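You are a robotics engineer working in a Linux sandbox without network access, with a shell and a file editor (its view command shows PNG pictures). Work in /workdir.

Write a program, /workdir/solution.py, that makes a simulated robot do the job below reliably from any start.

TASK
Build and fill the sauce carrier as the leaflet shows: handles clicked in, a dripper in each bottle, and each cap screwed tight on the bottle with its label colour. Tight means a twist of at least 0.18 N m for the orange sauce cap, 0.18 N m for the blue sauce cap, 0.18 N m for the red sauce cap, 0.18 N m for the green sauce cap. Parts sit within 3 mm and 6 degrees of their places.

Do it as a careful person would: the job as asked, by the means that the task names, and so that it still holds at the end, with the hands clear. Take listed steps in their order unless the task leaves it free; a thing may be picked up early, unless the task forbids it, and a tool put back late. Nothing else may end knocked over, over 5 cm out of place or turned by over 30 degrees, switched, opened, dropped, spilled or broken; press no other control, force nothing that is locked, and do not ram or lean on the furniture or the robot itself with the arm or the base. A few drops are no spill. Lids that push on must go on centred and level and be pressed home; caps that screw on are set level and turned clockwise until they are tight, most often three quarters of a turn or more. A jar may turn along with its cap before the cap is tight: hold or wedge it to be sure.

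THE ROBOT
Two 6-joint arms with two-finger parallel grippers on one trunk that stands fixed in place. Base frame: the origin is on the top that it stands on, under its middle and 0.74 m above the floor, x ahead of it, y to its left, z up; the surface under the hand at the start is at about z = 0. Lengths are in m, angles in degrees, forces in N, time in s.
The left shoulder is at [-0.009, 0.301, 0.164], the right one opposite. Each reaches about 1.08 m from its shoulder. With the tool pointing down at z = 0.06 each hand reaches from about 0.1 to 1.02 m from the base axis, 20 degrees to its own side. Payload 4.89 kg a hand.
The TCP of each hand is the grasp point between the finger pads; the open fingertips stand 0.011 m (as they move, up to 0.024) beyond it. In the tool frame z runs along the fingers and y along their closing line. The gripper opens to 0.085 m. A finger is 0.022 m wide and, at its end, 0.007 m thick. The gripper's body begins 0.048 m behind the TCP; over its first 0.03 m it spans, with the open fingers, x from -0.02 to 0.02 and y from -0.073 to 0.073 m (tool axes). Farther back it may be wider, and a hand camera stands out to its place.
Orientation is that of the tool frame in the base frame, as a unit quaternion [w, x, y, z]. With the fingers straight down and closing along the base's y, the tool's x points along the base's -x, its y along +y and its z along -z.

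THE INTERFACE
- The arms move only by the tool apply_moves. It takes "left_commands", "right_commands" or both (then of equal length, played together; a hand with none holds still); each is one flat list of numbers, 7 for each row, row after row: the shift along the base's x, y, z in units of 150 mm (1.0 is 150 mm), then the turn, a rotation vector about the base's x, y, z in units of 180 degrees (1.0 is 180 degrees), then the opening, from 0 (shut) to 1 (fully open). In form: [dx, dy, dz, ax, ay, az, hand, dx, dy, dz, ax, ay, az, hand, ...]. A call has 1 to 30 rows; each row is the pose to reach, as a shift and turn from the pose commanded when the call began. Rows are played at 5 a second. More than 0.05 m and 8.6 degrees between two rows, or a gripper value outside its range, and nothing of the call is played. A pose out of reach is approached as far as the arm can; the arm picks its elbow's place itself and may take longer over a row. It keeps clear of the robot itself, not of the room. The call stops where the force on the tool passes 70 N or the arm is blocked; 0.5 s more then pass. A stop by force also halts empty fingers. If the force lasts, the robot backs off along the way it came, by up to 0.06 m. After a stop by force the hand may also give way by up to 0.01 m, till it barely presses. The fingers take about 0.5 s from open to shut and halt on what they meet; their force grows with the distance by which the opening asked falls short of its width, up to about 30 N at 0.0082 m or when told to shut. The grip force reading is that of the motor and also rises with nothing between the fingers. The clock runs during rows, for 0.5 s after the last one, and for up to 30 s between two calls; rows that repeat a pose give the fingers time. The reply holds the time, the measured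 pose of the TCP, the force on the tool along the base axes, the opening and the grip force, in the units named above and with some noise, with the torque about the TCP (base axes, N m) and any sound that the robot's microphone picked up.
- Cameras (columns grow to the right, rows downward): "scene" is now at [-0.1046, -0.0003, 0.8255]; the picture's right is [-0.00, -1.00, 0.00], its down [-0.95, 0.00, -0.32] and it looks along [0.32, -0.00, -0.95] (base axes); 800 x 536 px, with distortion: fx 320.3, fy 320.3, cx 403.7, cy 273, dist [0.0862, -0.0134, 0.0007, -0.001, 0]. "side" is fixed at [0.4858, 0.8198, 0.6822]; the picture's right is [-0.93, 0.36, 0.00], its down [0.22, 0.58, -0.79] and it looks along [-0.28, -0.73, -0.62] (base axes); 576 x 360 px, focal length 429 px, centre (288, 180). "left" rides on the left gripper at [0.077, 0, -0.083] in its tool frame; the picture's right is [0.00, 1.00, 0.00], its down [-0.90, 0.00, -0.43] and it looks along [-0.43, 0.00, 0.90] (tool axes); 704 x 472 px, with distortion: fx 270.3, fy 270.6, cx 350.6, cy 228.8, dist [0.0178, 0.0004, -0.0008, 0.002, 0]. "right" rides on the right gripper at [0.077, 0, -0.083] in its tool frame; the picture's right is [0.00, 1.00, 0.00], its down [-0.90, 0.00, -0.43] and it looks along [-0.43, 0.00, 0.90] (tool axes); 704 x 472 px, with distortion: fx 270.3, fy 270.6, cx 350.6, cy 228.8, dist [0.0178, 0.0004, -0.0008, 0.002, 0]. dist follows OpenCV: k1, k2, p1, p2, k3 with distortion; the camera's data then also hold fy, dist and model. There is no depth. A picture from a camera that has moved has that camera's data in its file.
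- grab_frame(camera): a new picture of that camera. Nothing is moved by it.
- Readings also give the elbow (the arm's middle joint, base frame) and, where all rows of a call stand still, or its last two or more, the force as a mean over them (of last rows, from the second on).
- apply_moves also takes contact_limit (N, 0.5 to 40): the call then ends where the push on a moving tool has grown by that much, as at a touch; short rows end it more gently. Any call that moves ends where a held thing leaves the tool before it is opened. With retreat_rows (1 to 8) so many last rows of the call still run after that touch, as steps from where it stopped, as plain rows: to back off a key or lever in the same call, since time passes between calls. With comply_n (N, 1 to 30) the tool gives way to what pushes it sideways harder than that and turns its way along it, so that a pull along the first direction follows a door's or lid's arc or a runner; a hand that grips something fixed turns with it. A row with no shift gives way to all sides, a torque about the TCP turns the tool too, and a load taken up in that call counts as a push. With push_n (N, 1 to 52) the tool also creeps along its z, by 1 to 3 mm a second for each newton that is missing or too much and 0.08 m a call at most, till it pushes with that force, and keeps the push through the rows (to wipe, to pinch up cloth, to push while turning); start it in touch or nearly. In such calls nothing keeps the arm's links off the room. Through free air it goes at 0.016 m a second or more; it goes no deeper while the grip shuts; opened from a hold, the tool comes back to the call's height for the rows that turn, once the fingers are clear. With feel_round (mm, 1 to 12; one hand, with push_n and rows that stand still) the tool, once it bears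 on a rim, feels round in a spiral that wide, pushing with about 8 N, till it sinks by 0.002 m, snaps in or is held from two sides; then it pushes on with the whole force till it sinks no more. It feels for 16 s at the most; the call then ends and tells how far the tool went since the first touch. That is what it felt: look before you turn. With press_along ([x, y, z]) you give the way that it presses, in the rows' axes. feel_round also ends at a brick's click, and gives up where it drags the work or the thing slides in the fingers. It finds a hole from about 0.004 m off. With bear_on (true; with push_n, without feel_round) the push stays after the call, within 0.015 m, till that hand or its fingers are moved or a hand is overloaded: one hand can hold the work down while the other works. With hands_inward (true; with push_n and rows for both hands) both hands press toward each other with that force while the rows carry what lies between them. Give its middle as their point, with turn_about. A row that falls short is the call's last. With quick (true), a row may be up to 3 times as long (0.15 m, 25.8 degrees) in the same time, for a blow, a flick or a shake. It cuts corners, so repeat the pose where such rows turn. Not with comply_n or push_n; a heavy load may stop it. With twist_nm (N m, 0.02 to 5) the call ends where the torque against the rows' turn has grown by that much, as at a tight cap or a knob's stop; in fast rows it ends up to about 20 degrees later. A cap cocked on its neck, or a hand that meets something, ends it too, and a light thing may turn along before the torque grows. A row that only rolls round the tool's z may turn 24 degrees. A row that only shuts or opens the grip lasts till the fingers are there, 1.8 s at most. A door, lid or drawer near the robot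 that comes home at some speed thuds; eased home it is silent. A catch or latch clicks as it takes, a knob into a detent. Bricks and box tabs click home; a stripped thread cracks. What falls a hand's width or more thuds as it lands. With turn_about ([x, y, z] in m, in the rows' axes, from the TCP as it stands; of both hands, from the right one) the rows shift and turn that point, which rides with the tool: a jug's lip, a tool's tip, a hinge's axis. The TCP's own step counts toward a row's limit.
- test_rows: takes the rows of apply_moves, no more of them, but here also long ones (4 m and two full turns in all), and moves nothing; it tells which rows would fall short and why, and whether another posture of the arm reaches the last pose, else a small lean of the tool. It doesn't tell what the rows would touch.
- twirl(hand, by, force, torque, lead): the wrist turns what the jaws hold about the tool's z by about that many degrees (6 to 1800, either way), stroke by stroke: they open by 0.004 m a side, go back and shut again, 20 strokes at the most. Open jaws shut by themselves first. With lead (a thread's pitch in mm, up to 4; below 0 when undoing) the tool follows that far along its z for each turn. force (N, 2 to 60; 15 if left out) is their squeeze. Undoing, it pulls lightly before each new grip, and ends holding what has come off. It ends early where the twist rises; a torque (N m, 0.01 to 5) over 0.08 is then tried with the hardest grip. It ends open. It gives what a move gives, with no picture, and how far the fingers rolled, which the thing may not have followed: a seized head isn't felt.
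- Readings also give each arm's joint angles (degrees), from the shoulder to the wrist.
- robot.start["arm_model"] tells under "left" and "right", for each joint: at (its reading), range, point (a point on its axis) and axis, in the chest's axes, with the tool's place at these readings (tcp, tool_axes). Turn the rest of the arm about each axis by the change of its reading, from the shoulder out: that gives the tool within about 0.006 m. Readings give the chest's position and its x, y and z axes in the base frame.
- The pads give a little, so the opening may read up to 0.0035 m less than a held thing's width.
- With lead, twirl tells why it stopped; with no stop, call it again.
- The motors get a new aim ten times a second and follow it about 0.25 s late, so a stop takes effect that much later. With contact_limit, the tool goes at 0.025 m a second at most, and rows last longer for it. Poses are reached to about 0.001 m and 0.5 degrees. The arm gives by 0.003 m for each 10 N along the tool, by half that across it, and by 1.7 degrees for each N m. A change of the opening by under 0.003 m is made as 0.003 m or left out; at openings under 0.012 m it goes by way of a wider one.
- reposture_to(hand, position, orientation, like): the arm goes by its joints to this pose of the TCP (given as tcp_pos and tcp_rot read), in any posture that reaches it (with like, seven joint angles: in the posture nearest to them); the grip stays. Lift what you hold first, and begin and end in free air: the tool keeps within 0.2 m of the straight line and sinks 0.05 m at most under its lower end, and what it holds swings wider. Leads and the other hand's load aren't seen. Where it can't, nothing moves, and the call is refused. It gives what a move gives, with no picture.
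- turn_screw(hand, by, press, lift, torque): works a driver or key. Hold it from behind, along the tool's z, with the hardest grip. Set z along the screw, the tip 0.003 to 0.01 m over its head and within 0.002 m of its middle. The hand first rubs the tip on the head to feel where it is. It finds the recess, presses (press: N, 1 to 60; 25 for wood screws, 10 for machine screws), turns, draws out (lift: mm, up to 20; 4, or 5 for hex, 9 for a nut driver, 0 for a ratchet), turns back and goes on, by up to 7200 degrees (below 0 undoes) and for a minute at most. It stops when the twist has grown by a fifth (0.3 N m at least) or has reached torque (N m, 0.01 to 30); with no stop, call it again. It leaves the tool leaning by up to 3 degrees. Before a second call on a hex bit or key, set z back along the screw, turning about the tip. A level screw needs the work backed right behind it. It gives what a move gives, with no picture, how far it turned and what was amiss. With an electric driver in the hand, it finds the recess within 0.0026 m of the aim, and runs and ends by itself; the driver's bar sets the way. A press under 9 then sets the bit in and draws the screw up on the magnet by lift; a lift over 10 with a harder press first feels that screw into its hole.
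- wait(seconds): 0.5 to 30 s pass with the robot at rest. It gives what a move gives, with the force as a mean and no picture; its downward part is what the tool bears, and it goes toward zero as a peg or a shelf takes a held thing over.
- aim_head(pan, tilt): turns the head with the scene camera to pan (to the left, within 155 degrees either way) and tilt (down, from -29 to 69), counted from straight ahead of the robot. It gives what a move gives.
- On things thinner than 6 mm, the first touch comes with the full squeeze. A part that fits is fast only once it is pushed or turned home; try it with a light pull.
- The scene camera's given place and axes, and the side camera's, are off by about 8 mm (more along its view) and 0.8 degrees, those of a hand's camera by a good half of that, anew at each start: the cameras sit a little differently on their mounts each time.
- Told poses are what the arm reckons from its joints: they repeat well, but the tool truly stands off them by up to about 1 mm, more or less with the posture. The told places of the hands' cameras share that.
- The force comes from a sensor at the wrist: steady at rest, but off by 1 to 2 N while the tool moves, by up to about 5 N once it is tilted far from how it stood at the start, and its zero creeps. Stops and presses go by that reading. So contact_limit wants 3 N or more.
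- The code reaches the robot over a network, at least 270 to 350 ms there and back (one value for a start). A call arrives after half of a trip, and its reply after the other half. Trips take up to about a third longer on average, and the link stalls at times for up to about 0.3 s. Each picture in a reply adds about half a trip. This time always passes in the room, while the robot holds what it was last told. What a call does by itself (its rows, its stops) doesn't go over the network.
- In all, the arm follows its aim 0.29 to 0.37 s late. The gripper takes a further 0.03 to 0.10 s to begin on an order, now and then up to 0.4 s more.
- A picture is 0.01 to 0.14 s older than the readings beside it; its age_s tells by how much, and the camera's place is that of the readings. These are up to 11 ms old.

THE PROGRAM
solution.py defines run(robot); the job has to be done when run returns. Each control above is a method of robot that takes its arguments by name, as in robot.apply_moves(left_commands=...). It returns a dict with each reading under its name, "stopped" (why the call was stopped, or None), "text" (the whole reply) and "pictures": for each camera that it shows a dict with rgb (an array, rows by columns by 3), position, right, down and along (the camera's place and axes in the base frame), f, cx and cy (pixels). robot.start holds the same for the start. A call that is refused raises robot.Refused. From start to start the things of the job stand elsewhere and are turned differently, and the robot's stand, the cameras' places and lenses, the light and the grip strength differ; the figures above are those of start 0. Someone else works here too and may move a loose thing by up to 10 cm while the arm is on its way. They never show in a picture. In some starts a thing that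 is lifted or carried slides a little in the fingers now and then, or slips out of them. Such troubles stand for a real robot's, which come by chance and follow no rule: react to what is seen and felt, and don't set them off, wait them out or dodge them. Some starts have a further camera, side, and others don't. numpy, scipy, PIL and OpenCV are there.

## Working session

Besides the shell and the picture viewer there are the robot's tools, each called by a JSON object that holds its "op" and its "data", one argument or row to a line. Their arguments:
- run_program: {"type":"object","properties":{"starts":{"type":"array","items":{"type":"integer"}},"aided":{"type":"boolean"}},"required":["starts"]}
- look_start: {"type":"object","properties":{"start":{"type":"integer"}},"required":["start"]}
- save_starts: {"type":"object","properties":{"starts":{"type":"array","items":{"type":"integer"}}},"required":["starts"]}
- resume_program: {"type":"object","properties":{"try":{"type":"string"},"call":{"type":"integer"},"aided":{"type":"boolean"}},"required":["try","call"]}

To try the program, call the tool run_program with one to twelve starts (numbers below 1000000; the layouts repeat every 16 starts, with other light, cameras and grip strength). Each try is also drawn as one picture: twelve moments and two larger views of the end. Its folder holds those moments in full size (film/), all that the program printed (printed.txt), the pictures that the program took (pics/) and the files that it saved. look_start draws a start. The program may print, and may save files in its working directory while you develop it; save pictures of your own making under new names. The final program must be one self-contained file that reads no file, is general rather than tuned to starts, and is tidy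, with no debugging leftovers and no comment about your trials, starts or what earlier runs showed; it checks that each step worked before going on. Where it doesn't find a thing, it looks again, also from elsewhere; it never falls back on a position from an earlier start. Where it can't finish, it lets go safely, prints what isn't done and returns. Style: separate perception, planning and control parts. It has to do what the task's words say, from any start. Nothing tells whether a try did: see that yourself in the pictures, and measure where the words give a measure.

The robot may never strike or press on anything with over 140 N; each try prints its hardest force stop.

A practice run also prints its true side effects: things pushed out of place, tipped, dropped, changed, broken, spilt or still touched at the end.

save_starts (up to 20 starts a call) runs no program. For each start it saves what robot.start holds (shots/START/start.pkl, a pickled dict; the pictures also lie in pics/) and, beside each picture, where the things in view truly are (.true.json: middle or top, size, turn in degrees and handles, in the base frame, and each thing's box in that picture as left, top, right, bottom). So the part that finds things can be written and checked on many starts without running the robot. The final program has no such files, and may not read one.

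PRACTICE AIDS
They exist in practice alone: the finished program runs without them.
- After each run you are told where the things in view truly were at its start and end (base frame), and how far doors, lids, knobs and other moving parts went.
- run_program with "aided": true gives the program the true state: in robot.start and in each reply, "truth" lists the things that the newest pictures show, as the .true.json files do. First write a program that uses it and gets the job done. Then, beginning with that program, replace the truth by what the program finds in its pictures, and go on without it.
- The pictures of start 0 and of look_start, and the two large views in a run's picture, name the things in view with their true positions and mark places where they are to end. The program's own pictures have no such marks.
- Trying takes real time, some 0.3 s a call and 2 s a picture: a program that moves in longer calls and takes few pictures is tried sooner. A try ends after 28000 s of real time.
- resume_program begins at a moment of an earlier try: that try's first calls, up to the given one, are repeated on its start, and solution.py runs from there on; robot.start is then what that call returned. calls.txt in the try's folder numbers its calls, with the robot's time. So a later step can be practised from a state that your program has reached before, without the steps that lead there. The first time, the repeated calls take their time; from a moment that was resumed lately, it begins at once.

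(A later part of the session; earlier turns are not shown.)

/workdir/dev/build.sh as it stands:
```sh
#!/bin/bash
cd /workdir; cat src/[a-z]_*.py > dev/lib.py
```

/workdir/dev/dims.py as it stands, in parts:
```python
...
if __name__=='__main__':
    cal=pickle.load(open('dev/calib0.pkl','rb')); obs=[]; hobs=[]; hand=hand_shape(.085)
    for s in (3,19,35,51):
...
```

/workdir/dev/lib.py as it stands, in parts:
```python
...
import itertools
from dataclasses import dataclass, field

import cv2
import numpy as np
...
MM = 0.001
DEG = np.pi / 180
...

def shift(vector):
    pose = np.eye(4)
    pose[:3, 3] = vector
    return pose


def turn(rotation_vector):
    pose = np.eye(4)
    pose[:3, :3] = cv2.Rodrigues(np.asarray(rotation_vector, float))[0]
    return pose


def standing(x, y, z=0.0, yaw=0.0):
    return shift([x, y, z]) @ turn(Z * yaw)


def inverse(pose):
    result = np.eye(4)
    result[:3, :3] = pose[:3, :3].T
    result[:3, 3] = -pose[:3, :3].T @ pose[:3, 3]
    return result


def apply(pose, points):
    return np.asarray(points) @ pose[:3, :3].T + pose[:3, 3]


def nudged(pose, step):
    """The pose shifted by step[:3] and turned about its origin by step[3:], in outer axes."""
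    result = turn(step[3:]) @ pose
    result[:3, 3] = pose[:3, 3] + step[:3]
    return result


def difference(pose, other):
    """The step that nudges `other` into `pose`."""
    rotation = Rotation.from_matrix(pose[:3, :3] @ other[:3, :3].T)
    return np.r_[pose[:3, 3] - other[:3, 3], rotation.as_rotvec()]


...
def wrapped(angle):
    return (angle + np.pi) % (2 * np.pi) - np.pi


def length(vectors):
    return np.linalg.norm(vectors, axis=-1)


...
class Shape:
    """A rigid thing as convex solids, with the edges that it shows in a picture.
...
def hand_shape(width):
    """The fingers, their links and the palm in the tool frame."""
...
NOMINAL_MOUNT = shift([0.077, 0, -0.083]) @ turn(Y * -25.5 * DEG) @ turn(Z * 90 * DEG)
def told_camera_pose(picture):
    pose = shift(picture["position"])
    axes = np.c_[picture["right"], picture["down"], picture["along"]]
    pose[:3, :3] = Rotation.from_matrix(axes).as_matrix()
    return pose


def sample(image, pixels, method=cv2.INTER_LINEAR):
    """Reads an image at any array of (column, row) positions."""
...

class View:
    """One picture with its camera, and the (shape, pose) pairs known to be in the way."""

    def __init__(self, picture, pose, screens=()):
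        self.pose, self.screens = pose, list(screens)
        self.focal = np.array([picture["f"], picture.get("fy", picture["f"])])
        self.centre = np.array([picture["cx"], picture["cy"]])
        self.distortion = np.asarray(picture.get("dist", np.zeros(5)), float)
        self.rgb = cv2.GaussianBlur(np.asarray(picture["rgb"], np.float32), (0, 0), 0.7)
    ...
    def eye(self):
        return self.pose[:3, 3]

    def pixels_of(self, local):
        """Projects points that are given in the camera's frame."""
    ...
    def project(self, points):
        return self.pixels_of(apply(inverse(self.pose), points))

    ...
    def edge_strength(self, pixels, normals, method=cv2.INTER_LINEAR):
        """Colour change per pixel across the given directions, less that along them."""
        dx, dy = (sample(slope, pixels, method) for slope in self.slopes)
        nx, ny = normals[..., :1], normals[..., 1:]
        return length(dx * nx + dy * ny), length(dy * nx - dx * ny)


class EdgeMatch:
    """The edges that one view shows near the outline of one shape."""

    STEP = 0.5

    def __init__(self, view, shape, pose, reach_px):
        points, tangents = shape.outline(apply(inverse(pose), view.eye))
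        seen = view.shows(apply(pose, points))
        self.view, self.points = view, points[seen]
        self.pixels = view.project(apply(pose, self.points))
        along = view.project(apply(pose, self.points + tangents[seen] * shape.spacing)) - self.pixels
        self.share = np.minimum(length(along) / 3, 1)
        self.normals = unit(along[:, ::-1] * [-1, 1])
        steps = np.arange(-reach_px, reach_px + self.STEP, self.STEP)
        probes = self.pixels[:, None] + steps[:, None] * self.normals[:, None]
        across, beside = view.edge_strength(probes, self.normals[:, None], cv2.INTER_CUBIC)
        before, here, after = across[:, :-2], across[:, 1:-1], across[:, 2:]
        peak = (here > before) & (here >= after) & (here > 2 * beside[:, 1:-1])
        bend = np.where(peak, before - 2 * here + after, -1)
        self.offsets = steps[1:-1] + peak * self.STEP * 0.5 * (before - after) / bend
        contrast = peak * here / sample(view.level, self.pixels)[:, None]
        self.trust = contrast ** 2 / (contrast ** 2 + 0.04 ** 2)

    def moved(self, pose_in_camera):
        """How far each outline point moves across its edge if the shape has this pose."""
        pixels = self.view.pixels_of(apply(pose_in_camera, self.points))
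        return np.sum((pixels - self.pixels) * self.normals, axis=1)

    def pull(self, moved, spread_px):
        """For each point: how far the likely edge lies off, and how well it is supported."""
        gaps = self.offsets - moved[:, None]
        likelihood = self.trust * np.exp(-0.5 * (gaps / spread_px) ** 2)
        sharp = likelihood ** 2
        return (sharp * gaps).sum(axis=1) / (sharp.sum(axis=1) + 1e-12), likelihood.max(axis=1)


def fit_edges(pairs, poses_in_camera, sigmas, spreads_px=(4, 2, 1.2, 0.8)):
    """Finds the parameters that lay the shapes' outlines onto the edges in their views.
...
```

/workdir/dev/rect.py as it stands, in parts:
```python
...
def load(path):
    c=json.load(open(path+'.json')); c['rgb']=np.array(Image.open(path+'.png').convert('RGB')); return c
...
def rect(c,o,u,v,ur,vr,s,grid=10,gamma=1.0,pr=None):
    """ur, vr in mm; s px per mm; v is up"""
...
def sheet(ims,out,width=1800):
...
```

View /workdir/pics/m1.png

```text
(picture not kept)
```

```bash
cd /workdir; python3 - <<'E'
import pickle, numpy as np, sys
sys.path.insert(0,'dev')
from lib import *
np.set_printoptions(precision=2,suppress=True,linewidth=200)
for s in (3,14,8):
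    truth,log=pickle.load(open(f'runs/014_start{s}/views.pkl','rb'))
    F=[l for l in log if l[0]=='fine']
    T0=F[0][3]['right'][0]; C0=T0@NOMINAL_MOUNT
    U,V=np.meshgrid(np.arange(-.09,.09,.0005),np.arange(-.02,.16,.0005)); P=np.stack([U+T0[0,3]-0.03,V+T0[1,3]+0.02,0*U+.004],-1)
    ims=[sample(View(f[2],C0).rgb,View(f[2],C0).project(P)).mean(2) for f in F]
    out=[]
    for im,f in zip(ims,F):
        w=np.eye(2,3,dtype=np.float32); cv2.findTransformECC(ims[0],im,w,cv2.MOTION_TRANSLATION,(3,50,1e-6))
        T=f[3]['right'][0]; C=told_camera_pose(f[2]); c=P.mean((0,1))
        out.append(np.r_[-w[:,2]*.5,(T[:2,3]-T0[:2,3])*1e3,(apply(T@inverse(T0),c)-c)[:2]*1e3,(apply(C@inverse(told_camera_pose(F[0][2])),c)-c)[:2]*1e3])
    print(s,'image xy | tcp xy | tcp-predicted xy | cam-predicted xy'); print(np.array(out))
print({k:v for k,v in F[0][2].items() if k!='rgb'})
for s in (3,8):
  truth,log=pickle.load(open(f'runs/014_start{s}/views.pkl','rb'))
  for side in ('left','right'):
    D=np.array([difference(told_camera_pose(l[2])@inverse(NOMINAL_MOUNT),l[3][side][0])/np.r_[[MM]*3,[DEG]*3] for l in log if l[1]==side]); print(s,side,D.mean(0),D.std(0))
E
```

```text
3 image xy | tcp xy | tcp-predicted xy | cam-predicted xy
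[[-0.   -0.    0.    0.    0.    0.   -0.    0.  ]
 [ 0.01  0.02  0.    0.    0.    0.   -0.    0.  ]
 [-0.38  1.03 -0.2   1.1  -0.2   1.1  -0.07  0.95]
 [-0.4   1.02 -0.2   1.1  -0.2   1.1  -0.06  0.97]
 [ 0.67  1.34  0.6   1.4   0.6   1.4   0.94  1.32]
 [ 0.66  1.34  0.5   1.4   0.5   1.4   0.93  1.32]
 [ 0.67  1.32  0.5   1.4   0.5   1.4   0.96  1.32]
 [ 1.76  1.64  1.7   1.8   1.7   1.8   1.72  1.6 ]]
14 image xy | tcp xy | tcp-predicted xy | cam-predicted xy
[[-0.    0.    0.    0.    0.    0.    0.    0.  ]
 [ 0.4   0.83  0.7   1.2   0.31  0.81  0.55  0.64]
 [ 0.4   0.81  0.5   0.7   0.5   0.7   0.56  0.54]
 [ 0.41  0.82  0.5   0.7   0.5   0.7   0.56  0.54]
 [ 0.4   0.8   0.5   0.7   0.5   0.7   0.56  0.54]
 [ 0.41  0.8   0.5   0.8   0.5   0.8   0.56  0.54]
 [ 1.36  1.11  1.4   1.3   1.01  0.91  1.66  0.99]
 [ 1.34  1.12  1.3   1.3   1.3   1.3   1.66  0.99]]
8 image xy | tcp xy | tcp-predicted xy | cam-predicted xy
[[-0.    0.    0.    0.    0.    0.   -0.   -0.  ]
 [-0.49  0.87 -0.4   0.9  -0.4   0.9  -0.79  0.78]
 [ 0.42  1.3   0.7   1.3   0.7   1.3   0.17  1.39]
 [ 0.42  1.32  0.6   1.3   0.6   1.3   0.18  1.39]
 [ 0.42  1.32  0.6   1.3   0.6   1.3   0.18  1.39]
 [ 0.39  1.3   0.6   1.3   0.6   1.3   0.18  1.39]
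 [ 0.4   1.31  0.6   1.3   0.6   1.3   0.18  1.39]
 [ 1.36  1.73  1.6   1.8   1.6   1.8   0.97  1.88]]
{'position': array([0.3 , 0.  , 0.28]), 'right': array([ 0.,  1., -0.]), 'down': array([ 0.9 , -0.  ,  0.43]), 'along': array([ 0.43, -0.  , -0.9 ]), 'f': 270.3, 'cx': 350.6, 'cy': 228.8, 'fy': 270.6, 'dist': array([ 0.02,  0.  , -0.  ,  0.  ,  0.  ]), 'model': 'radial', 'age_s': 0.104}
3 left [ 1.23 -0.43 -0.25 -0.01  0.02 -0.04] [0.03 0.13 0.12 0.06 0.04 0.05]
3 right [ 0.36 -0.19 -0.08  0.02 -0.   -0.05] [0.16 0.12 0.15 0.04 0.03 0.04]
8 left [-1.14  1.6  -0.53 -0.03  0.09  0.05] [0.14 0.2  0.13 0.05 0.04 0.07]
8 right [-0.62  0.35 -0.44  0.02  0.08  0.04] [0.3  0.17 0.15 0.05 0.01 0.04]
```

```bash
cd /workdir
python3 - <<'E'
import pickle, numpy as np, sys
sys.path.insert(0,'dev')
from lib import *
from rect import sheet
ims=[]
for s in (0,2,8,9,14,3):
    truth,log=pickle.load(open(f'runs/014_start{s}/views.pkl','rb'))
    S=[l for l in log if l[0]=='survey']
    for l in (log[0],S[1],S[5]): ims.append(cv2.resize(np.asarray(l[2]['rgb']),None,fx=.6,fy=.6,interpolation=cv2.INTER_AREA))
sheet(ims,'m1',1290)
E
```

```text
(no output)
```

View /workdir/pics/m1.png

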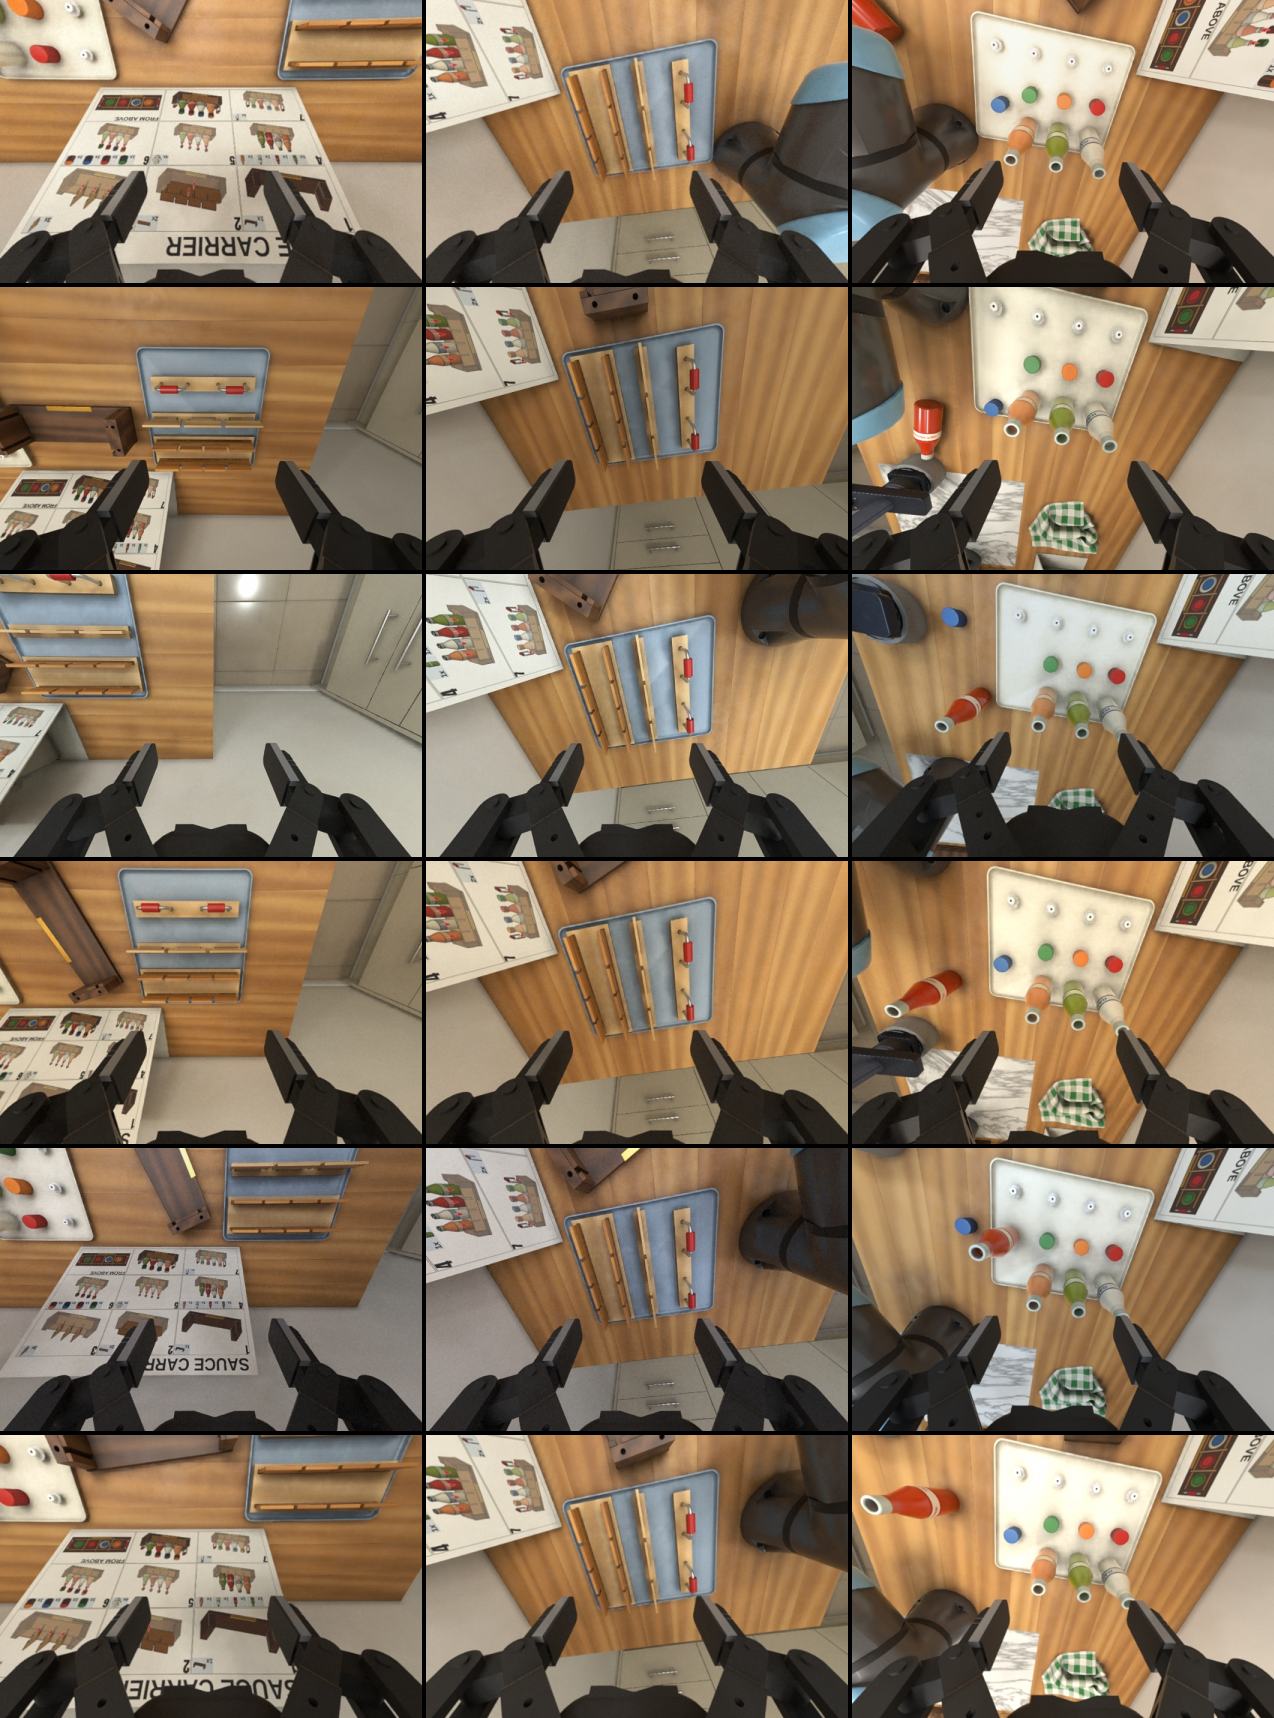

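```bash
cd /workdir; cat dev/dims.py | head -60; python3 - <<'E'
s=open('src/d_vision.py').read()
s=s.replace('''        return length(dx * nx + dy * ny), length(dy * nx - dx * ny)
''','''        return length(dx * nx + dy * ny), length(dy * nx - dx * ny)

    @cached_property
    def edges(self):
        """The pixels on edges, with the edges' directions and how far they are trusted."""
        dx, dy = self.slopes
        xx, xy, yy = (np.einsum("ijk,ijk->ij", *pair) for pair in ((dx, dx), (dx, dy), (dy, dy)))
        contrast = np.sqrt(np.hypot(xx - yy, 2 * xy)) / self.level
        strong = contrast > 0.025
        pixels = np.argwhere(strong)[:, ::-1]
        angles = 0.5 * np.arctan2(2 * xy[strong], (xx - yy)[strong])
        across = np.c_[np.cos(angles), np.sin(angles)]
        peak = contrast[strong] >= np.maximum(sample(contrast, pixels + across),
                                              sample(contrast, pixels - across))
        return pixels[peak], across[peak, ::-1] * [-1, 1], trust_in(contrast[strong][peak])

    @cached_property
    def nearness(self):
        """For each of eight directions, a map of how near an edge of that direction lies."""
        pixels, directions, trust = self.edges
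        angles = np.arctan2(directions[:, 1], directions[:, 0])
        maps = []
        for index in range(8):
            lines = np.zeros(self.size[::-1], np.float32)
            apart = np.abs(wrapped(2 * angles - index * np.pi / 4)) / 2
            lines[pixels[:, 1], pixels[:, 0]] = trust * np.clip((30 * DEG - apart) / (15 * DEG), 0, 1)
            maps.append(cv2.convertScaleAbs(cv2.GaussianBlur(lines, (0, 0), 1.6), alpha=4 * 255))
        return np.array(maps)

    def rough_support(self, points, tangents, poses_in_camera):
        """How well edges back up each outline point (columns) in each of many poses (rows)."""
        pixels = self.pixels_of(apply(poses_in_camera, points))
        along = self.pixels_of(apply(poses_in_camera, points + MM * tangents)) - pixels
        direction = np.round(np.arctan2(along[..., 1], along[..., 0]) * 8 / np.pi).astype(int) % 8
        column, row = np.moveaxis(np.clip(np.round(pixels), 0, self.size - 1).astype(int), -1, 0)
        return self.nearness[direction, row, column] / 255
''')
s=s.replace('''class View:''','''def trust_in(contrast):
    return contrast ** 2 / (contrast ** 2 + 0.04 ** 2)


class View:''')
s=s.replace('''        contrast = peak * here / sample(view.level, self.pixels)[:, None]
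        self.trust = contrast ** 2 / (contrast ** 2 + 0.04 ** 2)
''','''        self.trust = trust_in(peak * here / sample(view.level, self.pixels)[:, None])
''')
s+='''

def measure_mount(views):
    """Finds where a hand's camera sits on the tool, from the open fingers in its pictures."""
    offsets = grid(np.arange(-12, 12.1, 1.2), np.arange(-12, 12.1, 1.2), np.arange(-24, 24.1, 2))
    mounts = NOMINAL_MOUNT @ shift(offsets * MM)
    support = sum(view.rough_support(OPEN_FINGERS.points[::2], OPEN_FINGERS.tangents[::2],
                                     inverse(mounts)).mean(axis=1) for view in views[:3])
    pairs = [(view, OPEN_FINGERS) for view in views]
    fits = []
    for rough in mounts[np.argsort(-support)[:5]]:
        step = fit_edges(pairs, lambda step: [inverse(nudged(rough, step))] * len(views),
                         [2 * MM] * 3 + [0.5 * DEG] * 3)
        fits.append(nudged(rough, step))
    return max(fits, key=lambda mount: edge_support(pairs, [inverse(mount)] * len(views))[0])


def edge_support(pairs, poses_in_camera, spread_px=1.0):
    """The share of the outlines in sight that lies on edges, and how much is in sight."""
    matches = [EdgeMatch(view, shape, view.pose @ pose, np.ceil(2.5 * spread_px) + 1)
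               for (view, shape), pose in zip(pairs, poses_in_camera)]
    amount = sum(match.share.sum() for match in matches)
    backed = sum(match.share @ match.pull(0 * match.share, spread_px)[1] for match in matches)
    return backed / max(amount, 1), amount
'''
open('src/d_vision.py','w').write(s)
s=open('src/a_head.py').read().replace('import dataclass, field\n','import dataclass, field\nfrom functools import cached_property, lru_cache\n'); open('src/a_head.py','w').write(s)
s=open('src/b_geometry.py').read()
a=s.index('def shift'); b=s.index('def nudged')
s=s[:a]+'''def shift(vector):
    """A pose that only shifts. Like the next few functions, it also works on stacks."""
    pose = np.tile(np.eye(4), np.shape(vector)[:-1] + (1, 1))
    pose[..., :3, 3] = vector
    return pose


def turn(rotation_vector):
    pose = shift(np.zeros(np.shape(rotation_vector)))
    pose[..., :3, :3] = Rotation.from_rotvec(rotation_vector).as_matrix()
    return pose


def standing(position, yaw=0.0):
    return shift(position) @ turn(np.multiply.outer(yaw, Z))


def inverse(pose):
    result = pose.copy()
    result[..., :3, :3] = np.swapaxes(pose[..., :3, :3], -1, -2)
    result[..., :3, 3:] = -result[..., :3, :3] @ pose[..., :3, 3:]
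    return result


def apply(pose, points):
    """The points moved by one pose, or one copy of them for each pose of a stack."""
    origin = pose[:3, 3] if pose.ndim == 2 else pose[:, None, :3, 3]
    return np.asarray(points) @ np.swapaxes(pose[..., :3, :3], -1, -2) + origin


def grid(*axes):
    return np.stack(np.meshgrid(*axes, indexing="ij"), axis=-1).reshape(-1, len(axes))


'''+s[b:]
open('src/b_geometry.py','w').write(s)
open('src/c_kit.py','a').write('''

def open_fingers():
    """The edges of the fully open fingers that a hand's camera sees."""
    shape = Shape(1.5)
    for chain in ([(10.54, 49.82, -25), (10.62, 49.75, -10)],
                  [(10.81, 49.48, -1), (10.74, 49.45, 6)],
                  [(10.05, 48.91, 8.63), (10.05, 42.74, 8.57)],
                  [(6, 42.85, 10.9), (-6, 42.85, 10.9)],
                  [(-11.28, 42.98, 5), (-11.48, 43.07, -25)],
                  [(9.17, 28.03, -50.98), (8.88, 19.59, -60.48)],
                  [(11.22, 74.8, -46.08), (11.88, 74.36, -38.16)],
                  [(8.18, 65.77, -34.24), (8.33, 60.65, -32.52)]):
        shape.lines(chain).lines(np.array(chain) * [1, -1, 1])
    return shape


OPEN_FINGERS = open_fingers()
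''')
E
dev/build.sh; cat > dev/t_mount.py <<'E'
import pickle, numpy as np, sys, time
sys.path.insert(0,'dev')
from lib import *
np.set_printoptions(precision=2,suppress=True,linewidth=200)
U=np.r_[[MM]*3,[DEG]*3]
cal=pickle.load(open('dev/calib0.pkl','rb')); out={}
for s in (3,0,2,8,9,14):
    truth,log=pickle.load(open(f'runs/014_start{s}/views.pkl','rb'))
    for side in ('left','right'):
        V=[View(l[2],np.eye(4)) for l in log if l[1]==side and l[0]!='fine']
        t=time.time(); M1=measure_mount(V[:1]); t=time.time()-t; M=measure_mount(V[1:]); out[s,side]=M
        print(s,side,difference(M,NOMINAL_MOUNT)/U,'1pic',difference(M1,M)/U,'%.2f %.1fs'%(edge_support([(V[0],OPEN_FINGERS)],[inverse(M1)])[0],t), difference(M,cal[s,side][0])/U if s==3 else '')
pickle.dump(out,open('dev/mounts.pkl','wb'))
E
python3 dev/t_mount.py
```

```text
exec(open('/workdir/dev/calib0.py').read().split("if __name__")[0])
sys.path.insert(0,'/workdir/dev')
from rect import rect, sheet, load
def dimfit(obs, groups, spread=1.2):
    """obs: (view, shape, pose); groups: name -> f(points mm)-> displacement per mm"""
    A=[];ms=[]
    for v,sh,P in obs:
        m=EdgeMatch(v,sh,P,5)
        J=np.stack([np.sum((v.project(apply(P,m.points+f(m.points*1000)*1e-4))-m.pixels)*m.normals,1)*10 for f in groups.values()],1)
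        A.append(J); ms.append(m)
    x=np.zeros(len(groups))
    for it in range(12):
        N=np.eye(len(x))*.5; g=-x*.5
        for J,m in zip(A,ms):
            gap,sup=m.pull(J@x,spread*(1.6 if it<5 else 1)); w=m.share*sup/(sup+.3)
            N+=J.T@(J*w[:,None]); g+=J.T@(gap*w)
        x+=np.linalg.solve(N,g)
    sd=np.sqrt(np.diag(np.linalg.inv(N)))
    print('  '.join(f'{k}:{a:+.2f}({s:.2f})' for k,a,s in zip(groups,x,sd)))
def coord(ax,val,cond=lambda p:True):
    def f(p):
        d=np.zeros_like(p); v=np.abs(p[:,ax]) if ax<2 else p[:,ax]
        d[:,ax]=(np.abs(v-val)<1e-3)*cond(p)*(np.sign(p[:,ax]) if ax<2 else 1); return d
    return f
def overlay(v,items,sc=2,crop=None,gamma=.7):
    im=cv2.resize((255*(v.rgb/255)**gamma).astype(np.uint8),None,fx=sc,fy=sc,interpolation=cv2.INTER_CUBIC)
    for sh,P in items:
        m=EdgeMatch(v,sh,P,3); gap,sup=m.pull(np.zeros(len(m.points)),1)
        for (x,y),s in zip((m.pixels+.5)*sc-.5,sup):
            c=(0,255,0) if s>.25 else (255,0,255)
            if sc>=2: cv2.circle(im,(int(round(x*16)),int(round(y*16))),12,c,-1,cv2.LINE_AA,4)
            else: im[int(round(y)),int(round(x))]=c
    if crop: im=im[int(crop[1]*sc):int(crop[3]*sc),int(crop[0]*sc):int(crop[2]*sc)]
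    return im
if __name__=='__main__':
    cal=pickle.load(open('dev/calib0.pkl','rb')); obs=[]; hobs=[]; hand=hand_shape(.085)
    for s in (3,19,35,51):
        log=pickle.load(open(f'runs/006_start{s}/log.pkl','rb'))
        for side in ('left','right'):
            M,B,Vs,Ts=cal[s,side]
            pics=[l[4] for l in log if l[0]==side]
            obs+=[(View(p,V,[(hand,T)]),BASE,B) for p,V,T in list(zip(pics,Vs,Ts))[1:10:2]+list(zip(pics,Vs,Ts))[11:14]]
            hobs.append(View(pics[0],M))
    g={f'x{v}':coord(0,v) for v in (112,119,137)}; g.update({f'y{v}':coord(1,v) for v in (26.5,34.5,45,48)}); g.update({f'z{v}':coord(2,v) for v in (0,10,72)})
    def ring(p): 
        c=np.c_[np.sign(p[:,0])*128,np.sign(p[:,1])*28.5,p[:,2]]; return p-c,(length(p-c)<4)[:,None]
    g['hx']=lambda p: ring(p)[1]*np.sign(p)*X; g['hy']=lambda p: ring(p)[1]*np.sign(p)*Y; g['hr']=lambda p: ring(p)[1]*unit(ring(p)[0])
    dimfit(obs,g)
    ims=[overlay(obs[1][0],[(BASE,obs[1][2])],2,(150,0,550,300)),overlay(obs[7][0],[(BASE,obs[7][2])],1.4,(0,0,704,400))]
    for v in hobs[:6]:
        ims.append(rect({'rgb':v.rgb},[0,.0426,0],X,Z,(-18,18),(-35,18),8,5,.5,v.project))
    sheet(ims,'a')
3 left [-4.69  1.28 -1.08 -0.16 -0.13  0.26] 1pic [ 0.01  0.03  0.03  0.   -0.01  0.02] 0.87 0.2s [ 0.04 -0.07  0.05 -0.02 -0.18  0.03]
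3 right [-2.31 -4.47  0.71  0.09 -0.35 -0.31] 1pic [-0.07 -0.03 -0.09 -0.01  0.06  0.01] 0.95 0.2s [ 0.08  0.19  0.25  0.1  -0.02  0.07]
0 left [ 1.73  3.41  1.7  -0.21 -0.37 -0.05] 1pic [-0.01  0.04 -0.01 -0.01  0.02  0.02] 0.88 0.1s 
0 right [-3.67  0.72 -1.29  0.17 -0.32 -0.52] 1pic [-0.02  0.   -0.01 -0.    0.01  0.  ] 0.93 0.1s 
2 left [-3.1  -1.73  9.52  0.02  0.05 -0.47] 1pic [-0.02  0.3   0.01  0.07  0.02  0.12] 0.94 0.1s 
2 right [ 0.96 -1.83 -4.92  0.26 -0.33 -0.32] 1pic [-0.06  0.02 -0.07  0.01  0.05  0.01] 0.93 0.2s 
8 left [ 9.09 -0.25 -8.69 -0.22 -0.67  0.04] 1pic [-0.09  0.07 -0.08  0.02  0.07  0.02] 0.92 0.2s 
8 right [ -1.02  -0.79 -12.9    0.52   0.55  -0.31] 1pic [ 0.18 -0.07  0.13 -0.05 -0.13  0.  ] 0.86 0.2s 
9 left [ 0.3   2.45  2.6  -0.65 -0.47 -0.17] 1pic [-0.07  0.37  0.    0.11  0.04  0.13] 0.92 0.2s 
9 right [ 1.86  2.79 -3.96  0.37 -0.45 -0.12] 1pic [-0.01  0.    0.   -0.01  0.    0.  ] 0.91 0.1s 
14 left [ 4.9  -1.59 -1.29 -0.21 -0.76  0.  ] 1pic [-0.12  0.04 -0.14  0.    0.12  0.02] 0.90 0.2s 
14 right [ 1.94  3.87 -2.95 -0.09 -0.04 -0.16] 1pic [ 0.06  0.07  0.09  0.02 -0.07  0.03] 0.94 0.2s 
```

```bash
cd /workdir; cat > dev/util.py <<'E'
import pickle, numpy as np, sys, time, glob
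sys.path.insert(0,'/workdir/dev')
from lib import *
from rect import rect, sheet
np.set_printoptions(precision=2,suppress=True,linewidth=200)
U=np.r_[[MM]*3,[DEG]*3]
def dataset(s,tags=('survey',),run='014'):
    truth,log=pickle.load(open(f'/workdir/runs/{run}_start{s}/views.pkl','rb'))
    M={side:measure_mount([View(l[2],np.eye(4)) for l in log if l[1]==side][1:5]) for side in ('left','right')}
    V=[View(l[2],l[3][l[1]][0]@M[l[1]],[(hand_shape(.085),l[3][l[1]][0])]) for l in log if l[0] in tags]
    return truth,V
def rv(v,o,u,w,ur,vr,s,grid=10,gamma=1): return rect({'rgb':v.rgb},o,u,w,ur,vr,s,grid,gamma,v.project)
E
sed -n '/^def dimfit/,/^if __name__/p' dev/dims.py | head -n -1 >> dev/util.py; python3 - <<'E'
import sys; sys.path.insert(0,'dev')
from util import *
truth,V=dataset(3,('survey','start'))
ims=[rv(V[4],[.335,.45,.018],-Y,X,(-150,150),(-160,160),2.2,20), rv(V[8],[.335,-.135,.012],-Y,X,(-130,130),(-160,160),2.2,20)]
# triangulate leaflet corners later from these
ims+=[V[0].rgb.astype(np.uint8),V[6].rgb.astype(np.uint8)]
sheet(ims,'m1',1450)
E
```

```text
(no output)
```

View /workdir/pics/m1.png

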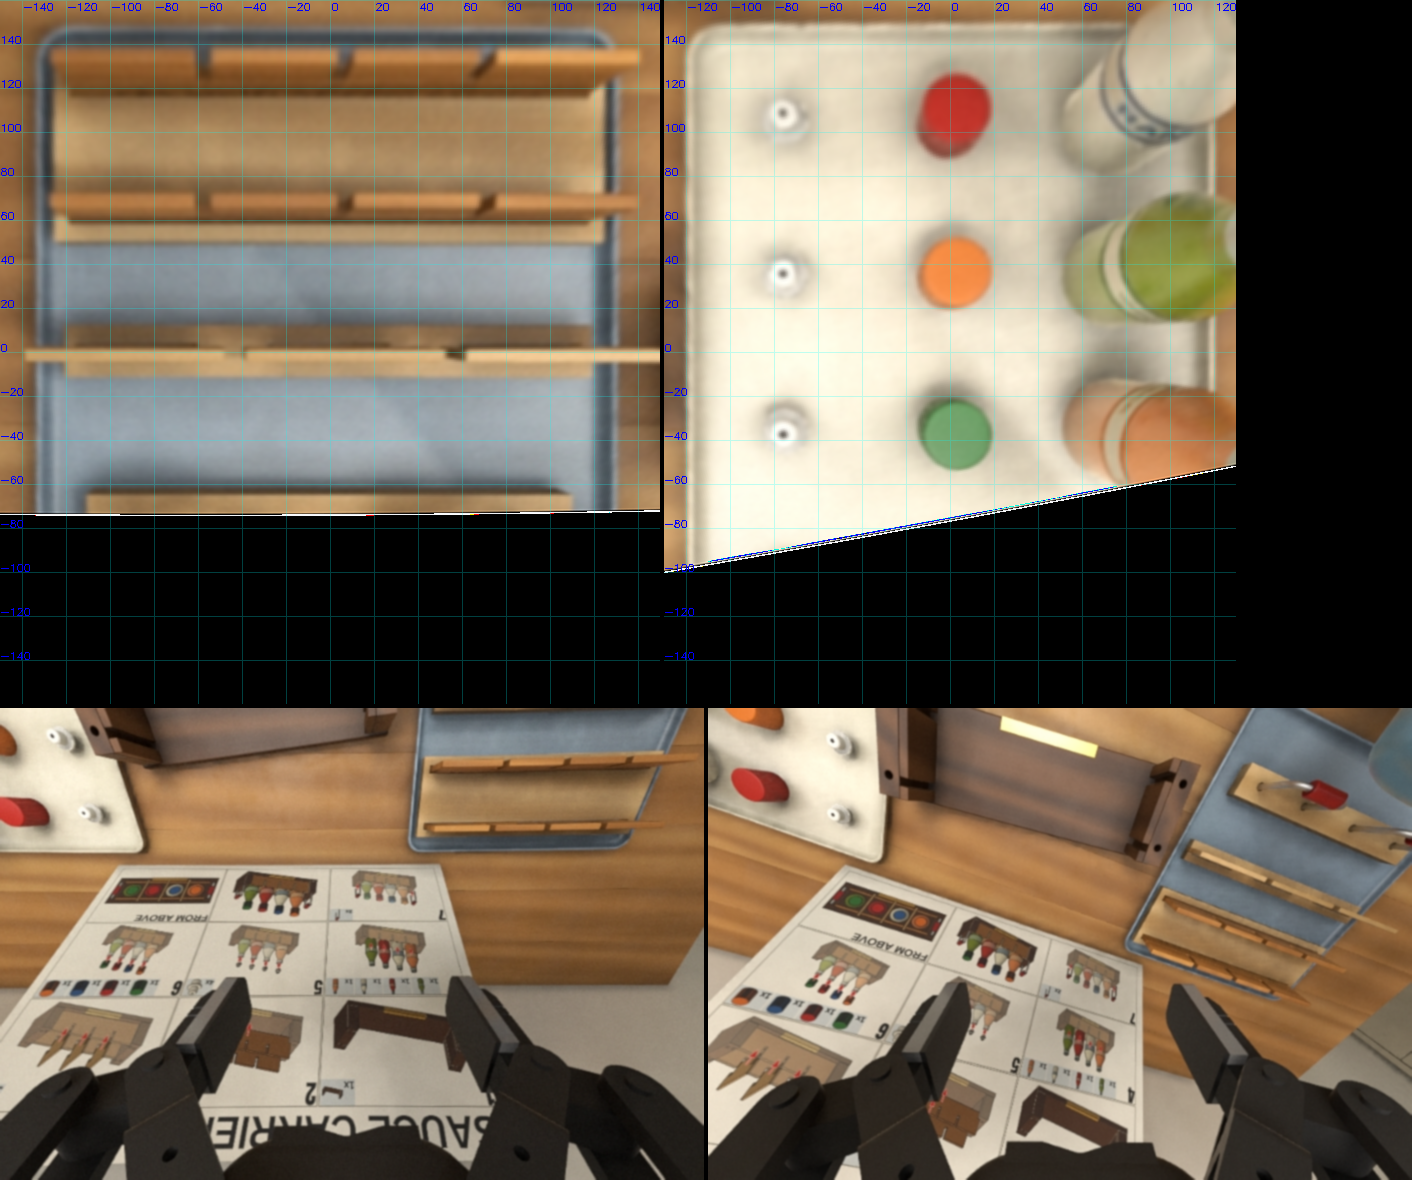

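```bash
cd /workdir; python3 - <<'E'
import sys; sys.path.insert(0,'dev')
from util import *
def ray(v,px):
    n=cv2.undistortPoints(np.array([[px]],float),np.array([[v.focal[0],0,v.centre[0]],[0,v.focal[1],v.centre[1]],[0,0,1]]),v.distortion)[0,0]
    return v.pose[:3,:3]@np.r_[n,1]
def hit(v,px,ax,val): r=ray(v,px); return (v.eye+r*(val-v.eye[ax])/r[ax])*1000
truth,V=dataset(3,('survey','start'))
v=V[0]; a,b=hit(v,(118,157),2,0),hit(v,(440,157),2,0); print(a,b,hit(v,(0,312),1,a[1]/1e3),hit(v,(468,258),1,b[1]/1e3),'wall',hit(v,(600,278),2,0),hit(v,(668,278),2,0))
print('V6',hit(V[6],(138,158),2,0),hit(V[6],(434,257),2,0),hit(V[6],(0,310),1,a[1]/1e3))
d=pickle.load(open('shots/0/start.pkl','rb')); ims=[]
for s in (0,6):
    d=pickle.load(open(f'shots/{s}/start.pkl','rb')); p=d['pictures']['side']; v=View(p,told_camera_pose(p))
    if s==0: ims.append(rv(v,[0,0,0],X,Z,(-150,120),(-20,400),1.6,20,.6))
    ims.append(rv(v,[0,[.185,.735][s>0],0],X,Z,(400,700),(-20,400),1.6,20))
truth,V=dataset(9)
ims.append(rv(V[6],[0,0,0],X,Z,(-150,120),(-20,400),1.6,20,.6))
sheet(ims,'m1',1900)
for s in range(16):
    p=pickle.load(open(f'shots/{s}/start.pkl','rb'))['pictures']['scene']; print(np.array(p['position'])*1000,end='')
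E
```

```text
[503.82 -65.22   0.  ] [505.25 362.7    0.  ] [603.49 -65.22 180.22] [581.84 362.7  130.88] wall [702.22 647.71  -0.  ] [702.19 753.07   0.  ]
V6 [505.99 -63.15   0.  ] [503.95 363.03   0.  ] [615.71 -65.22 163.79]
[-104.6   -0.3  825.5][-87.8  11.2 825.3][-103.7   45.6  839. ][-98.6  20.  832.1][-91.6   6.2 835.5][-97.1  14.  831.9][-101.    49.8  844. ][-100.3   21.9  831.3][-100.6   28.6  833.1][-113.3   54.9  838.6][-103.6   32.3  832.4][-95.6  18.4 834.1][-101.8   36.   835.3][-97.1  24.6 834.6][-96.6  21.6 834. ][-101.4   25.3  831.5]/workdir/dev/rect.py:16: RuntimeWarning: invalid value encountered in power
  im=(255*(im/255.)**gamma).astype(np.uint8)
/workdir/dev/rect.py:16: RuntimeWarning: invalid value encountered in cast
  im=(255*(im/255.)**gamma).astype(np.uint8)
```

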